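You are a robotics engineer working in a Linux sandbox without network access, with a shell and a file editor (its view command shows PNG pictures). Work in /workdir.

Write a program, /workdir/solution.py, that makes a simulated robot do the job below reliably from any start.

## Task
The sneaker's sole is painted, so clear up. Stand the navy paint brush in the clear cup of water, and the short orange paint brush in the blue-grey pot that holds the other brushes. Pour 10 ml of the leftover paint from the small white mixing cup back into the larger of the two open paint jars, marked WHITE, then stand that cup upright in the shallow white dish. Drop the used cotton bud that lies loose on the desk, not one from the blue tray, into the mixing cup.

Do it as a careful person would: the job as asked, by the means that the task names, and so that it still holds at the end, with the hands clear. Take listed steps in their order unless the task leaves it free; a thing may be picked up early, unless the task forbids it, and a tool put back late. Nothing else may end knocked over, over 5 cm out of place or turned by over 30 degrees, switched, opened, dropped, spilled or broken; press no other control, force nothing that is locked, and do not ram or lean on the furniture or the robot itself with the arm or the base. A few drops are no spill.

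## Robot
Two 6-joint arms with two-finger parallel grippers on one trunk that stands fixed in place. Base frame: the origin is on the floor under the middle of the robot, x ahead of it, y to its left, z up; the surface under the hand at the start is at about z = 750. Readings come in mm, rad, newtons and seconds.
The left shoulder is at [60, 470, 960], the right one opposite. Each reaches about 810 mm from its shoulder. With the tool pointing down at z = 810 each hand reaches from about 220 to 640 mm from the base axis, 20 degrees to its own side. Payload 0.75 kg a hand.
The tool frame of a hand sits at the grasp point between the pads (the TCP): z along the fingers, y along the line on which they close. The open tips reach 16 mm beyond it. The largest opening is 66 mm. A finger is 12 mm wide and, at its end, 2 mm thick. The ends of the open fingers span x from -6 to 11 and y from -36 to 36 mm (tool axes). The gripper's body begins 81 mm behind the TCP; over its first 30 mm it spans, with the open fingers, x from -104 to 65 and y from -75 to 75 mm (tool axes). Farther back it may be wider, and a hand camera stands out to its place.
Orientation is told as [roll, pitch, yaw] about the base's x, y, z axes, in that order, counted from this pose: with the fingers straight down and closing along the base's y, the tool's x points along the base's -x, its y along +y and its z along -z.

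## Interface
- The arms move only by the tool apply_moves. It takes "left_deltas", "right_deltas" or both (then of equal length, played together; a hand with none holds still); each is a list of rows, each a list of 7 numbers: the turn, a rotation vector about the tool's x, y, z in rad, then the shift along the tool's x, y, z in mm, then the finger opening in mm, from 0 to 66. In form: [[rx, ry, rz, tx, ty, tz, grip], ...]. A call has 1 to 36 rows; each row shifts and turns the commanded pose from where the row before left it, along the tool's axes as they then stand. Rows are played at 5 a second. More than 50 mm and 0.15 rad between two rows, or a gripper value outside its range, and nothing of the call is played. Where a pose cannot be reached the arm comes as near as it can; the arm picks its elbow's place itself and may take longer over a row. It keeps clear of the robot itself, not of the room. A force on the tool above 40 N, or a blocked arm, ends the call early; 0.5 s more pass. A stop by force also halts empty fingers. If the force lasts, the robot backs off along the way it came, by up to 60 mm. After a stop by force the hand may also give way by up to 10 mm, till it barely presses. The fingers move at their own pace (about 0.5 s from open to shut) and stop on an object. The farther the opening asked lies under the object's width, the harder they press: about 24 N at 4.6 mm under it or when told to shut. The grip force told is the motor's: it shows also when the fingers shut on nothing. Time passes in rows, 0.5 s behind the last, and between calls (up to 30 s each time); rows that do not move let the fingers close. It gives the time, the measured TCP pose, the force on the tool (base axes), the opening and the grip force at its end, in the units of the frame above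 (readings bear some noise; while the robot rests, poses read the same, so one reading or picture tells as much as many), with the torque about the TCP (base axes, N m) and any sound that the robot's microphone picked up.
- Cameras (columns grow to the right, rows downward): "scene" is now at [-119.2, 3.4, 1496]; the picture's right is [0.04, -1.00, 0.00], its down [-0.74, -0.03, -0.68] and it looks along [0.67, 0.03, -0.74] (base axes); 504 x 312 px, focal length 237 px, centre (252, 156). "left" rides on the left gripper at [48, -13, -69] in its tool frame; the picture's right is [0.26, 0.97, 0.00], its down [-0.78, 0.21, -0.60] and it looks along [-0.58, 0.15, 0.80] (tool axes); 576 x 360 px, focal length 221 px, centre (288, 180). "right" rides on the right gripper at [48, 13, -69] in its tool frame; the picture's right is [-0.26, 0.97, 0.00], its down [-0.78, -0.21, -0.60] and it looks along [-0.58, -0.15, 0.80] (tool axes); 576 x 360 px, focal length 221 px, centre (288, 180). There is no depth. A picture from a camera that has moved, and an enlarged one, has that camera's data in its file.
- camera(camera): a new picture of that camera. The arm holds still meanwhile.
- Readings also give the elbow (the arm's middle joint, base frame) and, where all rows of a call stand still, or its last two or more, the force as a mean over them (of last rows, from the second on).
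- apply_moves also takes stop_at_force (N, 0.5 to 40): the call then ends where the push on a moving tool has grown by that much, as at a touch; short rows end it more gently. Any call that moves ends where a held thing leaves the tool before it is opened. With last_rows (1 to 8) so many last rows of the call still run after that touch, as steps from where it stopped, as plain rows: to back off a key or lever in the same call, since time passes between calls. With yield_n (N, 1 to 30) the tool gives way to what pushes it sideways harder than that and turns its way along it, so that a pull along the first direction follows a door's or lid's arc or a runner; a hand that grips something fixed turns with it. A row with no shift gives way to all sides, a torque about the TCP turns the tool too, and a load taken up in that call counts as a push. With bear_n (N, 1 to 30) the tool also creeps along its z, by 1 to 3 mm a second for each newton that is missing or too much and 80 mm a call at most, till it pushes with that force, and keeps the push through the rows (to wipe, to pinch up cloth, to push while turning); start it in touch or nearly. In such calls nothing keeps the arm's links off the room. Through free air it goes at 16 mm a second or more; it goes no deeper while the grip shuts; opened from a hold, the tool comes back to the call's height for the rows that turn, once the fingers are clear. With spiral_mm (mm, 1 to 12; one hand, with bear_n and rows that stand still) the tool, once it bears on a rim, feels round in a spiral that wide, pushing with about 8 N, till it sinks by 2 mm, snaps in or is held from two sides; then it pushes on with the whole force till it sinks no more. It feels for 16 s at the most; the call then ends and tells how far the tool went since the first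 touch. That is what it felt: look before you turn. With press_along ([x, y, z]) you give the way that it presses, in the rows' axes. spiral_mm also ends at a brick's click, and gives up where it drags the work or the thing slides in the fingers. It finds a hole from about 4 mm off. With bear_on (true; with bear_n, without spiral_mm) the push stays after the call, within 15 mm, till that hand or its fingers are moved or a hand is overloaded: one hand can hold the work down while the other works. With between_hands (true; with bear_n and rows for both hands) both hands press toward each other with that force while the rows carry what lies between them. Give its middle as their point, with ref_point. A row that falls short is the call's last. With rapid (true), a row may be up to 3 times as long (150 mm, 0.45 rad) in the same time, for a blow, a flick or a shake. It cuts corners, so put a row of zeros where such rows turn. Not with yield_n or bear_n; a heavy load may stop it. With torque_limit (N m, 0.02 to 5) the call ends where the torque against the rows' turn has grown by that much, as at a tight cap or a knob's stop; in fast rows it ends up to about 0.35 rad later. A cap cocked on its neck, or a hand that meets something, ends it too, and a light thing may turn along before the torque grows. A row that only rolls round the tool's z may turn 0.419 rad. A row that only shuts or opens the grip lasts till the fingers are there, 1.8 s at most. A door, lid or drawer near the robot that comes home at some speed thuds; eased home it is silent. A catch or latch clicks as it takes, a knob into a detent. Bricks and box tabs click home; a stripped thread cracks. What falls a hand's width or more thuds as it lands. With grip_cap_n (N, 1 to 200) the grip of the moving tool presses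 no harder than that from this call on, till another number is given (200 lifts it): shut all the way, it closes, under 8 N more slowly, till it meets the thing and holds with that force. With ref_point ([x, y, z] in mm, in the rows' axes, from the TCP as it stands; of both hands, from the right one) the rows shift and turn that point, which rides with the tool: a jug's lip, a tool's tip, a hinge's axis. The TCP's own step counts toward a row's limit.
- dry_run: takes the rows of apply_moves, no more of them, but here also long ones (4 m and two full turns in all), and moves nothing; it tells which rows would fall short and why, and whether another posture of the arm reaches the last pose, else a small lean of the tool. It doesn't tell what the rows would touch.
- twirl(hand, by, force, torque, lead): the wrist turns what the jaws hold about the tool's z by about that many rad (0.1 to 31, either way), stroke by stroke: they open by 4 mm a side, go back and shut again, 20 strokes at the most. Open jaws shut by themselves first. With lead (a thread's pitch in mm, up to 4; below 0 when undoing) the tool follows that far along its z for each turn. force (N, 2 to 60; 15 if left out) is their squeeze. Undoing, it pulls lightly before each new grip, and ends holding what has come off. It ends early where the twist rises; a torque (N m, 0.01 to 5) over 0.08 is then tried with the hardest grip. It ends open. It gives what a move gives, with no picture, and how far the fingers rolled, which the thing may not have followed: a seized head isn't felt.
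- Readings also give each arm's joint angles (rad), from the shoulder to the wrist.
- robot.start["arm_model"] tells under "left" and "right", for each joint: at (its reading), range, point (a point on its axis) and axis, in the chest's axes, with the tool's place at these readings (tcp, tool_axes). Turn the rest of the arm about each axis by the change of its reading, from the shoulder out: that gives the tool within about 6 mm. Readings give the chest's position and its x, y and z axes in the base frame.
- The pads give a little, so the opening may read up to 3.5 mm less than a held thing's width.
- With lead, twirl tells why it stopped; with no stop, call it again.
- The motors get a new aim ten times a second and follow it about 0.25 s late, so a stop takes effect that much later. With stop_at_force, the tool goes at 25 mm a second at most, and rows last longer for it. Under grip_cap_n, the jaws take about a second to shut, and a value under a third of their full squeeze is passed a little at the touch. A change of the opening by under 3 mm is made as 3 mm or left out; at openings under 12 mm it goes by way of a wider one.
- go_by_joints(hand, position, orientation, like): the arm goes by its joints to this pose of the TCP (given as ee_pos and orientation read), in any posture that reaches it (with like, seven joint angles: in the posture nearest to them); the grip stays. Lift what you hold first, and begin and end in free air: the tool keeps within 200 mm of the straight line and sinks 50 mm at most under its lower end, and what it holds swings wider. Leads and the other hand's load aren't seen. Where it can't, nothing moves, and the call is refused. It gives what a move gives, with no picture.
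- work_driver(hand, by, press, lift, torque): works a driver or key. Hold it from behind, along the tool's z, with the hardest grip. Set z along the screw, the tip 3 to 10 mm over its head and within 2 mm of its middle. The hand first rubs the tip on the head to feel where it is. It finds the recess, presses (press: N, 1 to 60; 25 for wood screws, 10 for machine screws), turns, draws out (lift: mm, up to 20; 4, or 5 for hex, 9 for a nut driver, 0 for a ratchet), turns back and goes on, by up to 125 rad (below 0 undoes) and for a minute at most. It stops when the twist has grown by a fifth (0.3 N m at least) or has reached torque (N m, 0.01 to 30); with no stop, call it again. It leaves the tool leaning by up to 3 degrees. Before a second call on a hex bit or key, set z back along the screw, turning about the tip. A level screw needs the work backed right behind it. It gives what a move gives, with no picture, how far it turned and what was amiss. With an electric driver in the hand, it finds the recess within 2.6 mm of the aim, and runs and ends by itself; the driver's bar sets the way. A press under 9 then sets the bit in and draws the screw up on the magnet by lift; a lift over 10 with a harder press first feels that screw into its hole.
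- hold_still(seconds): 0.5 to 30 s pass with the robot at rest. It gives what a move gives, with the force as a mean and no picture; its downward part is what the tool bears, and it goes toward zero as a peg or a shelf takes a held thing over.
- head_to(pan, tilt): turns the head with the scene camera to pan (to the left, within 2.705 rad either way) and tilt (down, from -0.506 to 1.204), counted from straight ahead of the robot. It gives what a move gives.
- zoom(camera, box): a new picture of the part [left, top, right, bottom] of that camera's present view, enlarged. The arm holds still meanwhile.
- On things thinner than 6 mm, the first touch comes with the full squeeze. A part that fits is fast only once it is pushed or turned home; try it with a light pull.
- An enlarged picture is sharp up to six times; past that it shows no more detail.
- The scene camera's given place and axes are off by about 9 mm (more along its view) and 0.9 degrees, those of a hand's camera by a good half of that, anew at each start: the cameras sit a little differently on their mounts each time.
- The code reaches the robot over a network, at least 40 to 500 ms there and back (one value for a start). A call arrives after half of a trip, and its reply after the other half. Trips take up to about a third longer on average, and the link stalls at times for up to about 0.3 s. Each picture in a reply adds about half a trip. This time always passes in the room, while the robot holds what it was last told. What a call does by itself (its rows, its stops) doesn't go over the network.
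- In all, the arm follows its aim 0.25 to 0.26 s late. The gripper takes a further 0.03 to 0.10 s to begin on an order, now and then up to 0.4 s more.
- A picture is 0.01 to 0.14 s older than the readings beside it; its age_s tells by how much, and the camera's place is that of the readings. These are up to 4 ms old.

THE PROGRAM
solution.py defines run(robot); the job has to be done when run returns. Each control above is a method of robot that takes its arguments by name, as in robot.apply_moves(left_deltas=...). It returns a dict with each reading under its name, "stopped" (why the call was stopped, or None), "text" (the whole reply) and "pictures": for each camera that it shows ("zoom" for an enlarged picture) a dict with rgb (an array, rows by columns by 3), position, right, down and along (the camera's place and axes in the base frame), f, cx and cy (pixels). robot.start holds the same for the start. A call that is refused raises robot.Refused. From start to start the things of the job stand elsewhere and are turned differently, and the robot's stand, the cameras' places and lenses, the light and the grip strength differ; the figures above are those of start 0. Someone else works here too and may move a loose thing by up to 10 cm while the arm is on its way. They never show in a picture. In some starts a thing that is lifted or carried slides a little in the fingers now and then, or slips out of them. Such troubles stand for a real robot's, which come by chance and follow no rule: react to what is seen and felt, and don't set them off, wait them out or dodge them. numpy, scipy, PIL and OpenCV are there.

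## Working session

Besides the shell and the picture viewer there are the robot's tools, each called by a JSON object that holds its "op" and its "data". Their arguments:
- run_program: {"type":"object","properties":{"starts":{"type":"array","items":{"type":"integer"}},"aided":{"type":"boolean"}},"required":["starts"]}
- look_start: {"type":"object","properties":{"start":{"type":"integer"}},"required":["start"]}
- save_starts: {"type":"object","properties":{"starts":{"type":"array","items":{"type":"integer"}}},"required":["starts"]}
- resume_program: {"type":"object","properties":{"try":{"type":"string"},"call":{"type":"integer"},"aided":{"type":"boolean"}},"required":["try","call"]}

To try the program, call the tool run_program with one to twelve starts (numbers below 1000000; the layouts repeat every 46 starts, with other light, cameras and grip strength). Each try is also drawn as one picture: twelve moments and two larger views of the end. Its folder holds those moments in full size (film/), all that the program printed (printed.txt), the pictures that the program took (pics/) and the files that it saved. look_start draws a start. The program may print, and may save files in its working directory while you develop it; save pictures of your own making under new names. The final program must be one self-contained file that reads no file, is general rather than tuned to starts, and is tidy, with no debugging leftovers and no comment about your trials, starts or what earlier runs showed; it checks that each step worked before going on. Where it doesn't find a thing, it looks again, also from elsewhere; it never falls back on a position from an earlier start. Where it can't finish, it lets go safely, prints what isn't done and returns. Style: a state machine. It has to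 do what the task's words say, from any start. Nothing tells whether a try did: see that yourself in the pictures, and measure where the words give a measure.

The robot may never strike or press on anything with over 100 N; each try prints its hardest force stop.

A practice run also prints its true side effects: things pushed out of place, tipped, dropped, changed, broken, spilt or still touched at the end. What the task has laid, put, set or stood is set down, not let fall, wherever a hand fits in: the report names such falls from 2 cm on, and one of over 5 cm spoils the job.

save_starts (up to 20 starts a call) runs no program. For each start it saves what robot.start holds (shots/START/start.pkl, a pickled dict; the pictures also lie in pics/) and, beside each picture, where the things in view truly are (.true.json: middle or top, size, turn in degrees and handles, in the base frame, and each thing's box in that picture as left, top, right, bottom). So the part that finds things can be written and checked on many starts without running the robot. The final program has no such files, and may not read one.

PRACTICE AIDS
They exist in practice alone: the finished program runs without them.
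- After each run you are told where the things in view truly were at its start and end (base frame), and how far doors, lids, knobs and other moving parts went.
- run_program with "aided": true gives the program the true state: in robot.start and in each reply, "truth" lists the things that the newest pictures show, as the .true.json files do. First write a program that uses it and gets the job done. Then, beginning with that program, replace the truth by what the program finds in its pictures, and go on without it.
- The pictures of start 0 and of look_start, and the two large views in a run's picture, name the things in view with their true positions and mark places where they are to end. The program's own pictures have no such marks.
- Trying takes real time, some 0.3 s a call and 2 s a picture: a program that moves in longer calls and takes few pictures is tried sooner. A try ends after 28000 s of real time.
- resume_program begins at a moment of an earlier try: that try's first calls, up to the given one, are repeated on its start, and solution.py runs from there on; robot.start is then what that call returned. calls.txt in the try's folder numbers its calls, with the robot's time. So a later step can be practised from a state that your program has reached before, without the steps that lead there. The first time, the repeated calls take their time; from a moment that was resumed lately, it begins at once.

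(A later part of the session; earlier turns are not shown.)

{"op": "run_program", "data": {"starts": [69,54,52,100,98,149,53,120]}}

```text
start 69: the program ran to its end; ended at 633 s after 385 calls; force stops 0; side effects: none; picture: runs/054_start69/film.png
truly, at the start (base frame, mm): navy paint brush middle [246.0, -268.0, 753.0], turned -64.0 degrees; rinsing cup middle [444.0, -60.0, 793.0], turned 43.0 degrees; short orange paint brush middle [265.0, -115.0, 753.0], turned -18.0 degrees; brush pot middle [455.0, -275.0, 800.0], turned 180.0 degrees; mixing cup middle [314.0, 67.0, 773.0], turned -79.0 degrees; white paint jar middle [396.0, 52.0, 771.0], turned -38.0 degrees; white paint dish middle [299.0, 273.0, 764.0], turned 65.0 degrees; cotton bud middle [543.0, -32.0, 752.0], turned -94.0 degrees; wax dauber middle [442.0, -192.0, 785.0], turned 180.0 degrees; yellow jar cap middle [434.0, 296.0, 789.0], turned -90.0 degrees; folded cleaning cloth middle [505.0, 160.0, 753.0], its own corners [[567.0, 230.0, 751.0], [560.0, 230.0, 753.0], [561.0, 226.0, 754.0], [565.0, 223.0, 756.0]], 27% lying open; yellow paint jar middle [434.0, 296.0, 771.0], turned -90.0 degrees; open wax tin middle [540.0, -245.0, 760.0], turned 180.0 degrees; red jar cap middle [497.0, 316.0, 789.0], turned -90.0 degrees; black jar cap middle [436.0, 372.0, 789.0], turned -90.0 degrees; red paint jar middle [497.0, 316.0, 771.0], turned -90.0 degrees
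truly, at the end (base frame, mm): rinsing cup middle [444.0, -60.0, 793.0], turned 43.0 degrees; short orange paint brush middle [472.0, -273.0, 822.0], turned 60.0 degrees; brush pot middle [455.0, -275.0, 800.0], turned 180.0 degrees; mixing cup middle [295.0, 273.0, 780.0], turned 162.0 degrees; white paint jar middle [396.0, 52.0, 771.0], turned -38.0 degrees; white paint dish middle [299.0, 273.0, 764.0], turned 65.0 degrees; cotton bud middle [305.0, 289.0, 799.0], turned -119.0 degrees; red paint brush middle [434.0, -281.0, 837.0], turned 178.0 degrees; black jar cap middle [436.0, 372.0, 789.0], turned -90.0 degrees; yellow paint brush middle [434.0, -269.0, 837.0], turned -178.0 degrees; black paint jar middle [436.0, 372.0, 771.0], turned -90.0 degrees; yellow jar cap middle [434.0, 296.0, 789.0], turned -90.0 degrees; sponge middle [470.0, 580.0, 766.0]; yellow paint jar middle [434.0, 296.0, 771.0], turned -90.0 degrees; red jar cap middle [497.0, 316.0, 789.0], turned -90.0 degrees; kitchen scale tare button middle [454.0, -655.0, 769.0], slid to -0.0 (shut 0.0, open 2.0)
truly, parts that move: kitchen scale tare button slides from 0 (shut) to 2 (open) mm: -0 at the start, -0 to -0 on the way, -0 at the end
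by its level the jar has got 9.7 ml

start 54: the program ran to its end; ended at 701 s after 487 calls; force stops 0; side effects: none; picture: runs/054_start54/film.png
truly, at the start (base frame, mm): navy paint brush middle [278.0, -353.0, 753.0], turned -140.0 degrees; rinsing cup middle [456.0, -113.0, 793.0], turned 125.0 degrees; short orange paint brush middle [231.0, -196.0, 753.0], turned 109.0 degrees; brush pot middle [505.0, -325.0, 800.0], turned 180.0 degrees; mixing cup middle [242.0, -55.0, 773.0], turned 101.0 degrees; white paint jar middle [352.0, 152.0, 771.0], turned 30.0 degrees; white paint dish middle [295.0, 342.0, 764.0], turned 121.0 degrees; cotton bud middle [548.0, -5.0, 752.0], turned -158.0 degrees; red paint brush middle [484.0, -332.0, 838.0], turned 179.0 degrees; yellow paint brush middle [484.0, -319.0, 837.0], turned -178.0 degrees; wax dauber middle [492.0, -242.0, 785.0], turned 180.0 degrees; open wax tin middle [590.0, -295.0, 760.0], turned 180.0 degrees; yellow jar cap middle [484.0, 246.0, 789.0], turned -90.0 degrees; folded cleaning cloth middle [555.0, 110.0, 753.0], its own corners [[617.0, 180.0, 751.0], [610.0, 180.0, 753.0], [611.0, 176.0, 754.0], [615.0, 173.0, 756.0]], 27% lying open; yellow paint jar middle [484.0, 246.0, 771.0], turned -90.0 degrees; brown sneaker middle [629.0, -435.0, 801.0], turned -176.0 degrees
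truly, at the end (base frame, mm): navy paint brush middle [479.0, -134.0, 843.0], turned 133.0 degrees; rinsing cup middle [456.0, -113.0, 793.0], turned 125.0 degrees; brush pot middle [505.0, -325.0, 800.0], turned 180.0 degrees; mixing cup middle [294.0, 343.0, 780.0], turned 145.0 degrees; white paint jar middle [352.0, 152.0, 771.0], turned 30.0 degrees; white paint dish middle [295.0, 342.0, 764.0], turned 121.0 degrees; cotton bud middle [282.0, 355.0, 797.0], turned 134.0 degrees; black jar cap middle [486.0, 322.0, 789.0], turned -90.0 degrees; sponge middle [520.0, 530.0, 766.0]; small spray bottle middle [530.0, 670.0, 862.0], turned -150.0 degrees; black paint jar middle [486.0, 322.0, 771.0], turned -90.0 degrees; yellow jar cap middle [484.0, 246.0, 789.0], turned -90.0 degrees; wax dauber middle [492.0, -242.0, 785.0], turned 180.0 degrees; yellow paint jar middle [484.0, 246.0, 771.0], turned -90.0 degrees; red jar cap middle [547.0, 266.0, 789.0], turned -90.0 degrees; right desk drawer middle [309.0, -535.0, 633.0], slid to 0.0 (shut 0.0, open 220.0)
truly, parts that move: left desk drawer slides from 0 (shut) to 220 (open) mm: 0 at the start, 0 to 0 on the way, 0 at the end; right desk drawer slides from 0 (shut) to 220 (open) mm: 0 at the start, 0 to 0 on the way, 0 at the end; middle desk drawer slides from 0 (shut) to 220 (open) mm: 0 at the start, 0 to 0 on the way, 0 at the end; small spray bottle trigger turns from 0 (shut) to 20 (open) degrees: -0 at the start, -0 to -0 on the way, -0 at the end
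by its level the jar has got 10.8 ml

start 52: the program ran to its end; ended at 750 s after 472 calls; force stops 0; side effects: none; picture: runs/054_start52/film.png
truly, at the start (base frame, mm): navy paint brush middle [297.0, -205.0, 753.0], turned 112.0 degrees; rinsing cup middle [496.0, -62.0, 793.0], turned 4.0 degrees; short orange paint brush middle [286.0, -47.0, 753.0], turned -161.0 degrees; brush pot middle [505.0, -275.0, 800.0], turned 180.0 degrees; mixing cup middle [426.0, 59.0, 773.0], turned 99.0 degrees; white paint jar middle [353.0, 127.0, 771.0], turned 134.0 degrees; white paint dish middle [237.0, 323.0, 764.0], turned 81.0 degrees; cotton bud middle [523.0, 53.0, 752.0], turned -77.0 degrees; red paint brush middle [485.0, -282.0, 838.0], turned 179.0 degrees; yellow paint brush middle [484.0, -269.0, 837.0], turned -178.0 degrees; wax dauber middle [492.0, -192.0, 785.0], turned 180.0 degrees; yellow jar cap middle [484.0, 296.0, 789.0], turned -90.0 degrees; yellow paint jar middle [484.0, 296.0, 771.0], turned -90.0 degrees; folded cleaning cloth middle [555.0, 160.0, 753.0], its own corners [[617.0, 230.0, 751.0], [610.0, 230.0, 753.0], [611.0, 226.0, 754.0], [615.0, 223.0, 756.0]], 27% lying open; black jar cap middle [486.0, 372.0, 789.0], turned -90.0 degrees; red jar cap middle [547.0, 316.0, 789.0], turned -90.0 degrees
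truly, at the end (base frame, mm): rinsing cup middle [496.0, -62.0, 793.0], turned 4.0 degrees; short orange paint brush middle [521.0, -274.0, 821.0], turned 56.0 degrees; brush pot middle [505.0, -275.0, 800.0], turned 180.0 degrees; mixing cup middle [238.0, 325.0, 780.0], turned -48.0 degrees; white paint jar middle [353.0, 127.0, 771.0], turned 134.0 degrees; white paint dish middle [237.0, 323.0, 764.0], turned 81.0 degrees; cotton bud middle [225.0, 338.0, 799.0], turned -44.0 degrees; black jar cap middle [486.0, 372.0, 789.0], turned -90.0 degrees; black paint jar middle [486.0, 372.0, 771.0], turned -90.0 degrees; yellow jar cap middle [484.0, 296.0, 789.0], turned -90.0 degrees; sponge middle [520.0, 580.0, 766.0]; yellow paint jar middle [484.0, 296.0, 771.0], turned -90.0 degrees; small spray bottle middle [530.0, 720.0, 862.0], turned -150.0 degrees; red jar cap middle [547.0, 316.0, 789.0], turned -90.0 degrees; kitchen scale tare button middle [504.0, -655.0, 769.0], slid to -0.0 (shut 0.0, open 2.0); red paint jar middle [547.0, 316.0, 771.0], turned -90.0 degrees
truly, parts that move: middle desk drawer slides from 0 (shut) to 220 (open) mm: 0 at the start, 0 to 0 on the way, 0 at the end; right desk drawer slides from 0 (shut) to 220 (open) mm: 0 at the start, 0 to 0 on the way, 0 at the end; left desk drawer slides from 0 (shut) to 220 (open) mm: 0 at the start, 0 to 0 on the way, 0 at the end; kitchen scale tare button slides from 0 (shut) to 2 (open) mm: -0 at the start, -0 to -0 on the way, -0 at the end
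by its level the jar has got 10.2 ml

start 100: the program ran to its end; ended at 833 s after 555 calls; force stops 0; side effects: none; picture: runs/054_start100/film.png
truly, at the start (base frame, mm): navy paint brush middle [278.0, -353.0, 753.0], turned -140.0 degrees; rinsing cup middle [456.0, -113.0, 793.0], turned 125.0 degrees; short orange paint brush middle [231.0, -196.0, 753.0], turned 109.0 degrees; brush pot middle [505.0, -325.0, 800.0], turned 180.0 degrees; mixing cup middle [242.0, -55.0, 773.0], turned 101.0 degrees; white paint jar middle [352.0, 152.0, 771.0], turned 30.0 degrees; white paint dish middle [295.0, 342.0, 764.0], turned 121.0 degrees; cotton bud middle [548.0, -5.0, 752.0], turned -158.0 degrees; yellow paint brush middle [484.0, -319.0, 837.0], turned -178.0 degrees; yellow jar cap middle [484.0, 246.0, 789.0], turned -90.0 degrees; folded cleaning cloth middle [555.0, 110.0, 753.0], its own corners [[617.0, 180.0, 751.0], [610.0, 180.0, 753.0], [611.0, 176.0, 754.0], [615.0, 173.0, 756.0]], 27% lying open; yellow paint jar middle [484.0, 246.0, 771.0], turned -90.0 degrees; wax dauber middle [492.0, -242.0, 785.0], turned 180.0 degrees; red jar cap middle [547.0, 266.0, 789.0], turned -90.0 degrees; black jar cap middle [486.0, 322.0, 789.0], turned -90.0 degrees; red paint jar middle [547.0, 266.0, 771.0], turned -90.0 degrees
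truly, at the end (base frame, mm): navy paint brush middle [479.0, -134.0, 842.0], turned 135.0 degrees; rinsing cup middle [456.0, -113.0, 793.0], turned 125.0 degrees; short orange paint brush middle [521.0, -321.0, 822.0], turned 72.0 degrees; brush pot middle [505.0, -325.0, 800.0], turned 180.0 degrees; mixing cup middle [294.0, 342.0, 780.0], turned 147.0 degrees; white paint jar middle [352.0, 152.0, 771.0], turned 30.0 degrees; white paint dish middle [295.0, 342.0, 764.0], turned 121.0 degrees; cotton bud middle [282.0, 355.0, 797.0], turned 134.0 degrees; black jar cap middle [486.0, 322.0, 789.0], turned -90.0 degrees; sponge middle [520.0, 530.0, 766.0]; small spray bottle middle [530.0, 670.0, 862.0], turned -150.0 degrees; black paint jar middle [486.0, 322.0, 771.0], turned -90.0 degrees; yellow jar cap middle [484.0, 246.0, 789.0], turned -90.0 degrees; wax dauber middle [492.0, -242.0, 785.0], turned 180.0 degrees; yellow paint jar middle [484.0, 246.0, 771.0], turned -90.0 degrees; red jar cap middle [547.0, 266.0, 789.0], turned -90.0 degrees
truly, parts that move: right desk drawer slides from 0 (shut) to 220 (open) mm: 0 at the start, 0 to 0 on the way, 0 at the end; middle desk drawer slides from 0 (shut) to 220 (open) mm: 0 at the start, 0 to 0 on the way, 0 at the end; small spray bottle trigger turns from 0 (shut) to 20 (open) degrees: -0 at the start, -0 to -0 on the way, -0 at the end; left desk drawer slides from 0 (shut) to 220 (open) mm: 0 at the start, 0 to 0 on the way, 0 at the end
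trouble: the right arm was stopped: stopped in row 6 (right hand): the held thing left the tool; the commanded pose is now the measured one
trouble: the orange brush is not in the hand
trouble: the right arm was stopped: stopped in row 5 (right hand): the held thing left the tool; the commanded pose is now the measured one
trouble: the orange brush is not in the hand
trouble: the orange brush does not show in the brush pot
trouble: the right arm was stopped: stopped in row 8 (right hand): the held thing left the tool; the commanded pose is now the measured one
trouble: the orange brush is not in the hand
by its level the jar has got 9.5 ml

start 98: the program ran to its end; ended at 679 s after 460 calls; force stops 0; side effects: none; picture: runs/054_start98/film.png
truly, at the start (base frame, mm): navy paint brush middle [297.0, -205.0, 753.0], turned 112.0 degrees; rinsing cup middle [496.0, -62.0, 793.0], turned 4.0 degrees; short orange paint brush middle [286.0, -47.0, 753.0], turned -161.0 degrees; brush pot middle [505.0, -275.0, 800.0], turned 180.0 degrees; mixing cup middle [426.0, 59.0, 773.0], turned 99.0 degrees; white paint jar middle [353.0, 127.0, 771.0], turned 134.0 degrees; white paint dish middle [237.0, 323.0, 764.0], turned 81.0 degrees; yellow jar cap middle [484.0, 296.0, 789.0], turned -90.0 degrees; yellow paint jar middle [484.0, 296.0, 771.0], turned -90.0 degrees; black jar cap middle [486.0, 372.0, 789.0], turned -90.0 degrees; red jar cap middle [547.0, 316.0, 789.0], turned -90.0 degrees; folded cleaning cloth middle [555.0, 160.0, 753.0], its own corners [[617.0, 230.0, 751.0], [610.0, 231.0, 753.0], [611.0, 227.0, 754.0], [615.0, 223.0, 756.0]], 27% lying open; black paint jar middle [486.0, 372.0, 771.0], turned -90.0 degrees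; red paint jar middle [547.0, 316.0, 771.0], turned -90.0 degrees; red paint brush middle [485.0, -282.0, 838.0], turned 179.0 degrees; yellow paint brush middle [484.0, -269.0, 837.0], turned -178.0 degrees
truly, at the end (base frame, mm): navy paint brush middle [467.0, -77.0, 844.0], turned 27.0 degrees; rinsing cup middle [496.0, -62.0, 793.0], turned 4.0 degrees; short orange paint brush middle [518.0, -273.0, 821.0], turned 53.0 degrees; brush pot middle [505.0, -275.0, 800.0], turned 180.0 degrees; mixing cup middle [241.0, 323.0, 780.0], turned -37.0 degrees; white paint jar middle [353.0, 127.0, 771.0], turned 134.0 degrees; white paint dish middle [237.0, 323.0, 764.0], turned 81.0 degrees; cotton bud middle [229.0, 334.0, 796.0], turned -45.0 degrees; black jar cap middle [486.0, 372.0, 789.0], turned -90.0 degrees; black paint jar middle [486.0, 372.0, 771.0], turned -90.0 degrees; yellow jar cap middle [484.0, 296.0, 789.0], turned -90.0 degrees; sponge middle [520.0, 580.0, 766.0]; yellow paint jar middle [484.0, 296.0, 771.0], turned -90.0 degrees; red jar cap middle [547.0, 316.0, 789.0], turned -90.0 degrees; small spray bottle middle [530.0, 720.0, 862.0], turned -150.0 degrees; kitchen scale tare button middle [504.0, -655.0, 769.0], slid to -0.0 (shut 0.0, open 2.0)
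truly, parts that move: small spray bottle trigger turns from 0 (shut) to 20 (open) degrees: -0 at the start, -0 to -0 on the way, -0 at the end; middle desk drawer slides from 0 (shut) to 220 (open) mm: 0 at the start, 0 to 0 on the way, 0 at the end; right desk drawer slides from 0 (shut) to 220 (open) mm: 0 at the start, 0 to 0 on the way, 0 at the end; left desk drawer slides from 0 (shut) to 220 (open) mm: 0 at the start, 0 to 0 on the way, 0 at the end; kitchen scale tare button slides from 0 (shut) to 2 (open) mm: -0 at the start, -0 to -0 on the way, -0 at the end
by its level the jar has got 9.4 ml

start 149: the program ran to its end; ended at 631 s after 383 calls; force stops 0; side effects: none; picture: runs/054_start149/film.png
truly, at the start (base frame, mm): navy paint brush middle [337.0, -198.0, 753.0], turned 132.0 degrees; rinsing cup middle [588.0, 75.0, 793.0], turned 81.0 degrees; short orange paint brush middle [290.0, -33.0, 753.0], turned 113.0 degrees; brush pot middle [555.0, -175.0, 800.0], turned 180.0 degrees; mixing cup middle [428.0, 30.0, 773.0], turned -37.0 degrees; white paint jar middle [483.0, 273.0, 771.0], turned 73.0 degrees; white paint dish middle [387.0, 239.0, 764.0], turned 47.0 degrees; cotton bud middle [590.0, 165.0, 752.0], turned 17.0 degrees; red paint brush middle [535.0, -182.0, 838.0], turned 179.0 degrees; yellow paint brush middle [534.0, -169.0, 837.0], turned -178.0 degrees; yellow jar cap middle [534.0, 396.0, 789.0], turned -90.0 degrees; middle desk drawer middle [359.0, 175.0, 633.0], slid to 0.0 (shut 0.0, open 220.0); wax dauber middle [542.0, -92.0, 785.0], turned -180.0 degrees; folded cleaning cloth middle [605.0, 260.0, 753.0], its own corners [[667.0, 330.0, 751.0], [660.0, 331.0, 753.0], [661.0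, 327.0, 754.0], [665.0, 323.0, 756.0]], 27% lying open; yellow paint jar middle [534.0, 396.0, 771.0], turned -90.0 degrees
truly, at the end (base frame, mm): navy paint brush middle [591.0, 43.0, 844.0], turned 90.0 degrees; rinsing cup middle [588.0, 75.0, 793.0], turned 82.0 degrees; brush pot middle [555.0, -175.0, 800.0], turned 180.0 degrees; mixing cup middle [386.0, 241.0, 780.0], turned -119.0 degrees; white paint jar middle [483.0, 273.0, 771.0], turned 73.0 degrees; white paint dish middle [387.0, 239.0, 764.0], turned 47.0 degrees; cotton bud middle [381.0, 256.0, 796.0], turned -75.0 degrees; black jar cap middle [536.0, 472.0, 789.0], turned -90.0 degrees; yellow jar cap middle [534.0, 396.0, 789.0], turned -90.0 degrees; black paint jar middle [536.0, 472.0, 771.0], turned -90.0 degrees; yellow paint jar middle [534.0, 396.0, 771.0], turned -90.0 degrees; kitchen scale tare button middle [554.0, -555.0, 769.0], slid to -0.0 (shut 0.0, open 2.0); red jar cap middle [597.0, 416.0, 789.0], turned -90.0 degrees; red paint jar middle [597.0, 416.0, 771.0], turned -90.0 degrees; right desk drawer middle [359.0, -385.0, 633.0], slid to 0.0 (shut 0.0, open 220.0); sponge middle [570.0, 680.0, 766.0]
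truly, parts that move: middle desk drawer slides from 0 (shut) to 220 (open) mm: 0 at the start, 0 to 0 on the way, 0 at the end; right desk drawer slides from 0 (shut) to 220 (open) mm: 0 at the start, 0 to 0 on the way, 0 at the end; kitchen scale tare button slides from 0 (shut) to 2 (open) mm: -0 at the start, -0 to -0 on the way, -0 at the end
by its level the jar has got 9.9 ml

start 53: the program ran to its end; ended at 558 s after 406 calls; force stops 0; side effects: none; picture: runs/054_start53/film.png
truly, at the start (base frame, mm): navy paint brush middle [269.0, -318.0, 753.0], turned -39.0 degrees; rinsing cup middle [452.0, -55.0, 793.0], turned 169.0 degrees; short orange paint brush middle [233.0, -121.0, 753.0], turned 94.0 degrees; brush pot middle [455.0, -275.0, 800.0], turned 180.0 degrees; mixing cup middle [356.0, -63.0, 773.0], turned -168.0 degrees; white paint jar middle [268.0, 81.0, 771.0], turned 139.0 degrees; white paint dish middle [341.0, 289.0, 764.0], turned 126.0 degrees; cotton bud middle [408.0, 58.0, 752.0], turned 131.0 degrees; red paint brush middle [435.0, -282.0, 838.0], turned 179.0 degrees; yellow paint brush middle [434.0, -269.0, 837.0], turned -178.0 degrees; yellow jar cap middle [434.0, 296.0, 789.0], turned -90.0 degrees; folded cleaning cloth middle [505.0, 160.0, 753.0], its own corners [[567.0, 230.0, 751.0], [560.0, 230.0, 753.0], [561.0, 226.0, 754.0], [565.0, 223.0, 756.0]], 27% lying open; yellow paint jar middle [434.0, 296.0, 771.0], turned -90.0 degrees; red jar cap middle [497.0, 316.0, 789.0], turned -90.0 degrees; wax dauber middle [442.0, -192.0, 785.0], turned 180.0 degrees; red paint jar middle [497.0, 316.0, 771.0], turned -90.0 degrees
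truly, at the end (base frame, mm): navy paint brush middle [480.0, -70.0, 842.0], turned 152.0 degrees; rinsing cup middle [452.0, -55.0, 793.0], turned 169.0 degrees; short orange paint brush middle [471.0, -279.0, 822.0], turned 41.0 degrees; brush pot middle [455.0, -275.0, 800.0], turned 180.0 degrees; mixing cup middle [338.0, 288.0, 780.0], turned 117.0 degrees; white paint jar middle [268.0, 81.0, 771.0], turned 139.0 degrees; white paint dish middle [341.0, 289.0, 764.0], turned 126.0 degrees; cotton bud middle [335.0, 296.0, 792.0], turned 106.0 degrees; black jar cap middle [436.0, 372.0, 789.0], turned -90.0 degrees; black paint jar middle [436.0, 372.0, 771.0], turned -90.0 degrees; yellow jar cap middle [434.0, 296.0, 789.0], turned -90.0 degrees; sponge middle [470.0, 580.0, 766.0]; yellow paint jar middle [434.0, 296.0, 771.0], turned -90.0 degrees; red jar cap middle [497.0, 316.0, 789.0], turned -90.0 degrees; small spray bottle middle [480.0, 720.0, 862.0], turned -150.0 degrees; red paint jar middle [497.0, 316.0, 771.0], turned -90.0 degrees
truly, parts that move: kitchen scale tare button slides from 0 (shut) to 2 (open) mm: -0 at the start, -0 to -0 on the way, -0 at the end
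trouble: the right hand does not meet the desk
by its level the jar has got 11.2 ml

start 120: the program ran to its end; ended at 606 s after 387 calls; force stops 0; side effects: none; picture: runs/054_start120/film.png
truly, at the start (base frame, mm): navy paint brush middle [351.0, -165.0, 753.0], turned -164.0 degrees; rinsing cup middle [569.0, 9.0, 793.0], turned -2.0 degrees; short orange paint brush middle [341.0, -85.0, 753.0], turned 174.0 degrees; brush pot middle [505.0, -225.0, 800.0], turned 180.0 degrees; mixing cup middle [431.0, -13.0, 773.0], turned -141.0 degrees; white paint jar middle [398.0, 249.0, 771.0], turned -154.0 degrees; white paint dish middle [237.0, 188.0, 764.0], turned 178.0 degrees; cotton bud middle [487.0, 62.0, 752.0], turned -151.0 degrees; red paint brush middle [485.0, -232.0, 838.0], turned 179.0 degrees; yellow paint brush middle [484.0, -219.0, 837.0], turned -178.0 degrees; wax dauber middle [492.0, -142.0, 785.0], turned 180.0 degrees; open wax tin middle [590.0, -195.0, 760.0], turned 180.0 degrees; yellow jar cap middle [484.0, 346.0, 789.0], turned -90.0 degrees; brown sneaker middle [629.0, -335.0, 801.0], turned -176.0 degrees
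truly, at the end (base frame, mm): navy paint brush middle [590.0, 32.0, 842.0], turned -133.0 degrees; rinsing cup middle [569.0, 9.0, 793.0], turned -2.0 degrees; short orange paint brush middle [521.0, -220.0, 822.0], turned 75.0 degrees; brush pot middle [505.0, -225.0, 800.0], turned 180.0 degrees; mixing cup middle [237.0, 188.0, 780.0], turned 129.0 degrees; white paint jar middle [398.0, 249.0, 771.0], turned -154.0 degrees; white paint dish middle [237.0, 188.0, 764.0], turned 178.0 degrees; cotton bud middle [236.0, 208.0, 800.0], turned 89.0 degrees; black jar cap middle [486.0, 422.0, 789.0], turned -90.0 degrees; yellow jar cap middle [484.0, 346.0, 789.0], turned -90.0 degrees; black paint jar middle [486.0, 422.0, 771.0], turned -90.0 degrees; yellow paint jar middle [484.0, 346.0, 771.0], turned -90.0 degrees; kitchen scale tare button middle [504.0, -605.0, 769.0], slid to -0.0 (shut 0.0, open 2.0); red jar cap middle [547.0, 366.0, 789.0], turned -90.0 degrees; red paint jar middle [547.0, 366.0, 771.0], turned -90.0 degrees; sponge middle [520.0, 630.0, 766.0]
truly, parts that move: kitchen scale tare button slides from 0 (shut) to 2 (open) mm: -0 at the start, -0 to -0 on the way, -0 at the end; middle desk drawer slides from 0 (shut) to 220 (open) mm: 0 at the start, 0 to 0 on the way, 0 at the end
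by its level the jar has got 10.4 ml
```

```bash
cd /workdir && ls runs | tail -15 && for d in runs/054_*; do echo "## $d"; grep -E "^== |sticks" $d/dbg.txt | head -80; done | cut -c1-160 | head -300
```

```text
052_start83
053_start278
053_start54
053_start59
053_start68
053_start69
053_start83
054_start100
054_start120
054_start149
054_start52
054_start53
054_start54
054_start69
054_start98
## runs/054_start100
== wake:navy t=0 call 1
== look_over:navy t=5 call 5
== calibrate:navy t=5 call 11 left
== look_over:navy t=31 call 23
== calibrate:navy t=38 call 31 right
== look_over:navy t=59 call 43
== examine:navy t=64 call 51 white dish
== examine:navy t=81 call 63 white paint jar
== examine:navy t=98 call 75 mixing cup
== examine:navy t=117 call 87 cup of water
== inspect_pot:navy t=141 call 101
   sticks 0.77[-71.  -0. 170.] 0.73[-71. -10. 169.] 0.34[ 13.  62. 178.]
== search:navy t=147 call 105 cotton bud
== pick:navy t=160 call 111
== insert:navy t=192 call 133
== verify_stick:navy t=211 call 142
   sticks 0.92[ 63. -61. 174.] 0.20[ 77. -41. 174.] 0.13[ 42. -76. 175.]
== POS navy brush
   sticks 0.92[ 63. -61. 174.] 0.19[ 77. -41. 174.] 0.13[ 42. -76. 175.]
   sticks 0.90[ 63. -61. 174.] 0.14[ 77. -41. 174.] 0.13[ 38. -77. 176.]
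   sticks 0.89[ 65. -59. 174.] 0.25[ 46. -74. 175.] 0.23[ 78. -38. 175.]
   sticks 0.92[ 63. -61. 174.] 0.19[ 77. -41. 174.] 0.13[ 42. -76. 175.]
== look_over:orange t=236 call 162
== NEG orange brush
   sticks 0.00[ 50.  -8. 137.] 0.00[ 51.  -1. 134.] 0.00[-46.  13. 142.]
   sticks 0.00[ 50.  -8. 137.] 0.00[ 51.  -1. 134.] 0.00[-46.  13. 142.]
   sticks 0.00[ 50.  -8. 137.] 0.00[ 51.  -1. 134.] 0.00[-46.  13. 142.]
   sticks 0.00[ 50.  -8. 137.] 0.00[ 51.  -1. 134.] 0.00[-46.  13. 142.]
== pick:orange t=265 call 186
== recover:orange t=289 call 202
== recover:orange t=293 call 205
== look_over:orange t=293 call 205
== pick:orange t=298 call 213
== lay_down:orange t=334 call 234
== look_over:orange t=354 call 242
== pick:orange t=360 call 250
== insert:orange t=390 call 266
== recover:orange t=392 call 267
== recover:orange t=396 call 270
== look_over:orange t=396 call 270
== verify_stick:orange t=401 call 278
   sticks 0.00[ 50.  -8. 137.] 0.00[ 51.  -1. 134.] 0.00[-46.  13. 142.]
   sticks 0.00[ 50.  -8. 137.] 0.00[ 51.  -1. 134.] 0.00[-46.  13. 142.]
   sticks 0.00[ 50.  -8. 137.] 0.00[ 51.  -1. 134.] 0.00[-46.  13. 142.]
   sticks 0.00[ 50.  -8. 137.] 0.00[ 51.  -1. 134.] 0.00[-46.  13. 142.]
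== recover:orange t=426 call 294
== look_over:orange t=426 call 294
== pick:orange t=430 call 302
== recover:orange t=459 call 317
== recover:orange t=462 call 320
== look_over:orange t=462 call 320
== pick:orange t=469 call 328
== insert:orange t=501 call 348
== verify_stick:orange t=522 call 357
   sticks 0.71[ 33.  38. 137.] 0.53[ 24.  41. 142.] 0.35[ 41.  31. 134.]
== POS orange brush
   sticks 0.73[ 32.  38. 138.] 0.47[ 31.  36. 146.] 0.29[ 40.  32. 135.]
   sticks 0.64[ 32.  38. 138.] 0.40[ 29.  37. 146.] 0.28[ 40.  32. 135.]
   sticks 0.48[ 32.  38. 138.] 0.26[ 41.  30. 135.] 0.17[ 28. -42. 137.]
   sticks 0.69[ 30.  40. 138.] 0.47[ 27.  39. 146.] 0.28[ 38.  34. 135.]
== look_over:cup t=550 call 377
== pick:cup t=555 call 385
== pour:cup t=576 call 395
== stand_cup:cup t=632 call 421
== verify_cup:cup t=662 call 437
== look_over:bud t=667 call 441
== NEG cotton bud
   sticks -0.03[-25. -26.  75.]
   sticks -0.11[35.  8. 75.]
   sticks -0.12[-31.  18.  75.]
   sticks -0.02[-15.  33.  75.]
== pick:bud t=696 call 465
== lay_down:bud t=731 call 487
== look_over:bud t=745 call 494
== pick:bud t=751 call 502
== insert:bud t=787 call 519
== verify_stick:bud t=802 call 528
   sticks 0.30[-23.  27.  64.]
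== POS cotton bud
   sticks 0.32[-23.  27.  64.]
## runs/054_start120
== wake:navy t=0 call 1
== look_over:navy t=5 call 5
== calibrate:navy t=5 call 11 left
== look_over:navy t=32 call 23
== calibrate:navy t=39 call 31 right
== look_over:navy t=61 call 43
== examine:navy t=67 call 51 white dish
== examine:navy t=88 call 63 white paint jar
== examine:navy t=104 call 75 mixing cup
== examine:navy t=120 call 87 cup of water
== inspect_pot:navy t=143 call 101
   sticks 0.80[-71. -10. 169.] 0.80[-72.   7. 169.] 0.62[-61.  -2. 184.]
== search:navy t=148 call 105 cotton bud
== pick:navy t=161 call 111
== insert:navy t=195 call 131
== verify_stick:navy t=222 call 144
   sticks 0.85[ 59.  65. 174.] 0.68[-66. -48. 183.] 0.32[ 37.  79. 174.]
== POS navy brush
   sticks 0.90[ 56.  67. 174.] 0.81[-44.  63. 185.] 0.32[-52.  59. 183.]
   sticks 0.89[ 59.  64. 174.] 0.76[-63.  43. 185.] 0.26[-65.  40. 185.]
   sticks 0.88[ 60.  63. 175.] 0.85[ 25.  80. 178.] 0.83[ -2.  87. 174.]
   sticks 0.89[ 59.  64. 174.] 0.84[-40.  65. 185.] 0.65[-66.  57. 174.]
== look_over:orange t=256 call 166
== NEG orange brush
   sticks 0.02[-31.  39. 140.] 0.00[-32.  39. 137.] 0.00[-34. -33. 142.]
   sticks 0.00[ 50.  -8. 137.] 0.00[ 51.  -1. 134.] 0.00[-46.  13. 142.]
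   sticks 0.00[ 50.  -8. 137.] 0.00[ 51.  -1. 134.] 0.00[-46.  13. 142.]
   sticks 0.00[ 50.  -8. 137.] 0.00[ 51.  -1. 134.] 0.00[-46.  13. 142.]
== pick:orange t=288 call 190
== insert:orange t=314 call 206
== verify_stick:orange t=332 call 215
   sticks 0.71[ 29.  41. 137.] 0.64[ 19.  44. 142.] 0.31[ 39.  33. 134.]
== POS orange brush
   sticks 0.71[ 29.  41. 137.] 0.64[ 19.  44. 142.] 0.28[ 40.  32. 134.]
   sticks 0.73[ 31.  39. 137.] 0.59[ 30.  37. 146.] 0.29[ 39.  33. 134.]
   sticks 0.59[ 22.  44. 140.] 0.30[ 37.  35. 135.] 0.17[ 42.  30. 135.]
   sticks 0.72[ 29.  41. 137.] 0.64[ 19.  44. 142.] 0.28[ 40.  32. 134.]
== look_over:cup t=360 call 235
== pick:cup t=365 call 243
== pour:cup t=388 call 256
== stand_cup:cup t=445 call 282
== verify_cup:cup t=475 call 297
== look_over:bud t=482 call 301
== NEG cotton bud
   sticks 0.01[-33.  13.  75.]
   sticks -0.08[-20. -30.  75.]
   sticks -0.08[ 24. -26.  75.]
   sticks -0.04[ 7. 35. 76.]
== pick:bud t=514 call 325
== insert:bud t=550 call 347
== verify_stick:bud t=566 call 356
   sticks 0.10[ 4. 35. 64.]
   sticks 0.40[-0. 38. 71.]
== POS cotton bud
   sticks 0.09[ 3. 38. 71.]
   sticks 0.41[-0. 36. 64.]
   sticks 0.33[-0. 36. 64.]
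   sticks 0.41[-2. 38. 71.]
== look_over t=599 call 380
## runs/054_start149
== wake:navy t=0 call 1
== look_over:navy t=5 call 5
== calibrate:navy t=5 call 11 left
== look_over:navy t=35 call 23
== calibrate:navy t=42 call 31 right
== look_over:navy t=67 call 43
== examine:navy t=74 call 51 white dish
== examine:navy t=94 call 63 white paint jar
== examine:navy t=112 call 75 mixing cup
== examine:navy t=132 call 87 cup of water
== inspect_pot:navy t=154 call 101
   sticks 0.71[-71.   1. 171.] 0.71[-71. -12. 168.] 0.27[-67.  -1. 175.]
== search:navy t=160 call 105 cotton bud
== pick:navy t=174 call 111
== insert:navy t=210 call 132
== verify_stick:navy t=236 call 144
   sticks 0.89[ 33. -81. 174.] 0.87[  4. -87. 174.] 0.80[-20. -85. 174.]
== POS navy brush
   sticks 0.91[  6. -87. 174.] 0.40[-67.  30. 190.] 0.22[-25. -80. 178.]
   sticks 0.87[  7. -86. 175.] 0.74[-74. -21. 185.] 0.28[-80. -12. 181.]
   sticks 0.91[  2. -87. 174.] 0.72[-21.  76. 186.] 0.27[-17. -73. 189.]
   sticks 0.90[  6. -87. 174.] 0.45[-67.  30. 190.] 0.24[-22. -82. 177.]
== look_over:orange t=274 call 166
== NEG orange brush
   sticks 0.02[-48.  15. 138.] 0.02[-50.  -3. 137.] 0.00[-23.  46. 136.]
   sticks 0.00[ 50.  -8. 137.] 0.00[ 51.  -1. 134.] 0.00[-46.  13. 142.]
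   sticks 0.01[-50.   7. 136.] 0.00[-32.  39. 137.] 0.00[-17.  46. 140.]
   sticks 0.00[-32.  39. 137.] 0.00[-17.  46. 140.] 0.00[-34. -33. 142.]
== pick:orange t=309 call 190
== insert:orange t=338 call 208
== verify_stick:orange t=358 call 218
   sticks 0.75[ 33.  38. 137.] 0.64[ 24.  41. 142.] 0.30[ 41.  31. 134.]
== POS orange brush
   sticks 0.74[ 33.  38. 137.] 0.63[ 24.  41. 142.] 0.31[ 41.  31. 134.]
   sticks 0.77[ 33.  38. 137.] 0.65[ 27.  39. 146.] 0.30[ 39.  33. 134.]
   sticks 0.74[ 35.  37. 136.] 0.65[ 28.  39. 142.] 0.28[ 44.  27. 134.]
   sticks 0.78[ 33.  38. 137.] 0.63[ 24.  41. 142.] 0.31[ 41.  31. 134.]
== look_over:cup t=386 call 238
== pick:cup t=392 call 246
== pour:cup t=414 call 257
== stand_cup:cup t=475 call 283
== verify_cup:cup t=503 call 299
== look_over:bud t=508 call 303
== NEG cotton bud
   sticks -0.03[-26. -24.  76.]
   sticks -0.07[ 3. 36. 75.]
   sticks -0.11[-30.  20.  75.]
   sticks 0.04[-28.  22.  75.]
== pick:bud t=541 call 327
== insert:bud t=576 call 347
== verify_stick:bud t=594 call 356
   sticks 0.37[-9. 35. 64.]
== POS cotton bud
   sticks 0.40[-9. 35. 64.]
   sticks 0.54[-11.  34.  64.]
   sticks 0.46[-9. 35. 64.]
   sticks 0.44[-12.  34.  64.]
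== look_over t=622 call 376
## runs/054_start52
== wake:navy t=0 call 1
== look_over:navy t=5 call 5
== calibrate:navy t=5 call 11 left
== look_over:navy t=32 call 23
== calibrate:navy t=40 call 31 right
== look_over:navy t=62 call 43
== examine:navy t=68 call 51 white dish
== examine:navy t=89 call 63 white paint jar
== examine:navy t=107 call 75 mixing cup
== examine:navy t=124 call 87 cup of water
== inspect_pot:navy t=147 call 101
   sticks 0.80[-72.   7. 169.] 0.80[-71.  -7. 170.] 0.65[-61.  -2. 184.]
== search:navy t=153 call 105 cotton bud
== pick:navy t=166 call 111
== insert:navy t=203 call 132
== verify_stick:navy t=222 call 141
   sticks 0.77[-78. -40. 174.] 0.16[-63. -59. 175.] 0.14[-69.  33. 185.]
== POS navy brush
   sticks 0.75[-80. -36. 174.] 0.26[-69. -33. 185.] 0.14[-80.   9. 181.]
   sticks 0.89[-80. -35. 174.] 0.32[-47. -57. 190.] 0.18[-87. -10. 174.]
   sticks 0.88[-78. -41. 174.] 0.39[-76. -31. 179.] 0.21[-86.   7. 175.]
   sticks 0.77[-78. -40. 174.] 0.12[-74.  46. 175.] 0.12[-81. -26. 177.]
== look_over:orange t=246 call 161
== NEG orange brush
   sticks 0.00[ 50.  -8. 137.] 0.00[ 51.  -1. 134.] 0.00[-46.  13. 142.]
   sticks 0.00[-32.  39. 137.] 0.00[-17.  46. 140.] 0.00[-34. -33. 142.]
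   sticks 0.00[ 50.  -8. 137.] 0.00[ 51.  -1. 134.] 0.00[-46.  13. 142.]
   sticks 0.00[ 50.  -8. 137.] 0.00[ 51.  -1. 134.] 0.00[-46.  13. 142.]
== pick:orange t=278 call 185
== lay_down:orange t=308 call 207
== look_over:orange t=320 call 214
== pick:orange t=326 call 222
== insert:orange t=358 call 240
== verify_stick:orange t=378 call 249
   sticks 0.72[ 39.  32. 137.] 0.55[ 36.  30. 146.] 0.34[ 46.  22. 134.]
== POS orange brush
   sticks 0.72[ 39.  32. 137.] 0.56[ 30.  37. 142.] 0.35[ 46.  22. 134.]
   sticks 0.61[ 40.  30. 137.] 0.47[ 38.  28. 146.] 0.27[ 47.  20. 134.]
   sticks 0.43[ 43.  25. 142.] 0.30[ 46.  22. 134.] 0.17[  3. -50. 137.]
   sticks 0.71[ 39.  32. 137.] 0.53[ 36.  30. 146.] 0.35[ 46.  22. 134.]
== look_over:cup t=406 call 269
== pick:cup t=411 call 277
== pour:cup t=430 call 287
== pour:cup t=478 call 312
== pour:cup t=528 call 338
== stand_cup:cup t=588 call 367
== verify_cup:cup t=626 call 384
== look_over:bud t=632 call 388
== NEG cotton bud
   sticks 0.02[-36.   7.  69.]
   sticks -0.06[ -1. -36.  75.]
   sticks -0.09[30. 20. 75.]
   sticks 0.00[-21. -29.  75.]
== pick:bud t=662 call 412
== insert:bud t=692 call 431
== verify_stick:bud t=710 call 441
   sticks 0.15[-28.  25.  70.]
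   sticks 0.36[-25.  26.  78.]
== POS cotton bud
   sticks 0.17[-24.  27.  64.]
   sticks 0.36[-25.  26.  78.]
   sticks 0.38[-24.  27.  64.]
   sticks 0.34[-24.  26.  64.]
== look_over t=744 call 465
## runs/054_start53
== wake:navy t=0 call 1
== look_over:navy t=5 call 5
== calibrate:navy t=5 call 11 left
== look_over:navy t=30 call 23
== calibrate:navy t=37 call 31 right
== look_over:navy t=59 call 43
== examine:navy t=64 call 51 white dish
== examine:navy t=81 call 63 white paint jar
== examine:navy t=97 call 75 mixing cup
== examine:navy t=110 call 87 cup of water
== inspect_pot:navy t=134 call 101
   sticks 0.79[-72.   3. 169.] 0.77[-71.  -7. 170.] 0.64[-61.  -2. 184.]
== search:navy t=140 call 105 cotton bud
== pick:navy t=152 call 111
== recover:navy t=173 call 126
== look_over:navy t=175 call 127
== pick:navy t=179 call 135
== insert:navy t=208 call 154
== verify_stick:navy t=226 call 163
   sticks 0.89[ 78. -40. 174.] 0.21[ 85. -16. 175.] 0.16[ 60. -61. 176.]
== POS navy brush
   sticks 0.89[ 78. -40. 174.] 0.21[ 85. -16. 175.] 0.20[ 63. -60. 174.]
   sticks 0.90[ 78. -39. 174.] 0.32[ 63. -47. 183.] 0.19[ 86. -15. 174.]
   sticks 0.89[ 78. -40. 174.] 0.28[ 63. -60. 174.] 0.25[ 86. -16. 174.]
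   sticks 0.89[ 78. -40. 174.] 0.21[ 85. -16. 175.] 0.20[ 66. -58. 174.]
== look_over:orange t=250 call 183
== NEG orange brush
   sticks 0.03[-49.  -7. 138.] 0.01[-49.  15. 135.] 0.00[-33.  34. 142.]
   sticks 0.00[ 50.  -8. 137.] 0.00[ 51.  -1. 134.] 0.00[-46.  13. 142.]
   sticks 0.00[ 50.  -8. 137.] 0.00[ 51.  -1. 134.] 0.00[-46.  13. 142.]
   sticks 0.00[ 50.  -8. 137.] 0.00[ 51.  -1. 134.] 0.00[-46.  13. 142.]
== pick:orange t=278 call 207
== insert:orange t=307 call 232
== verify_stick:orange t=324 call 242
```

```bash
cd /workdir && cat dev/k4.py && wc -l src/*.py && cat tmp/sheet2.py
```

```text
def allviews(job,hand,vessel,thing,end):
    old=dict(LEAST_CLARITY); LEAST_CLARITY[thing]=9
    try: job.sticks_in(hand,vessel,thing,end)
    finally: LEAST_CLARITY.update(old)
_choose=Job.choose; ASKED=set()
def choose(self):
    o=_choose(self)
    if getattr(o,'__name__','')=='pick' and self.chore.thing in (ORANGE,BUD) and self.chore.thing not in ASKED:
        ASKED.add(self.chore.thing)
        def negative():
            c=self.chore; REC[0].tag='neg:'+sn(c.thing); dbg('== NEG',c.thing.name)
            try: allviews(self,nearer_hand(self.survey.spot(c.vessel)),c.vessel,c.thing,self.grasp.end)
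            finally: REC[0].tag=''
            return self.choose
        return negative
    return o
Job.choose=choose
_next=Job.next_chore
def next_chore(self):
    c=self.chore
    if c.thing is not CUP:
        REC[0].tag='pos:'+sn(c.thing); dbg('== POS',c.thing.name)
        try: allviews(self,nearer_hand(self.survey.spot(c.vessel)),c.vessel,c.thing,self.grasp.end)
        finally: REC[0].tag=''
    return _next(self)
Job.next_chore=next_chore
   164 src/a_geom.py
   131 src/b_arm.py
   442 src/c_vision.py
   205 src/d_survey.py
   408 src/e_rig.py
   220 src/f_plan.py
   131 src/g_gauge.py
   575 src/h_job.py
  2276 total
# per try: the hand's zoom at each verification (last one before a head overview), and the jar before/after
import sys,glob,json,numpy as np,cv2
from PIL import Image
rows=[]
for r in sys.argv[1:]:
    P=[(f,json.load(open(f[:-3]+'json'))) for f in sorted(glob.glob(f'runs/{r}/pics/*.png'),key=lambda f:int(f.split('/')[-1].split('_')[0])) if 'scene' not in f]
    rd=lambda f:np.array(Image.open(f).convert('RGB'))
    head=[j['position'][2]>1300 for f,j in P]
    ends=[i for i in range(len(P)-1) if not head[i] and all(head[i+1:i+7]) and len(head[i+1:i+7])==6 and 'zoom' in P[i][0]]
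    def el(j):
        d=np.array([(288-j['cx'])/j['f'],(180-j['cy'])/j['f'],1])@np.array([j['right'],j['down'],j['along']]); return np.degrees(np.arcsin(-d[2]/np.linalg.norm(d)))
    ends=ends[-4:]
    low=[P[i][0] for i in range(ends[1],ends[2]) if not head[i] and 'zoom' in P[i][0] and el(P[i][1])<56]
    F=[P[i][0] for i in ends[:2]]+([low[0],low[max(len(low)-2,0)]] if low else [P[0][0]]*2)+[P[i][0] for i in ends[2:]]
    row=np.hstack([cv2.resize(rd(f)[:,48:528],(240,180),interpolation=cv2.INTER_AREA) for f in F]); cv2.putText(row,r,(4,16),0,.55,(255,0,0),2); rows.append(row)
Image.fromarray(np.vstack(rows)).save('tmp/a.png')
```

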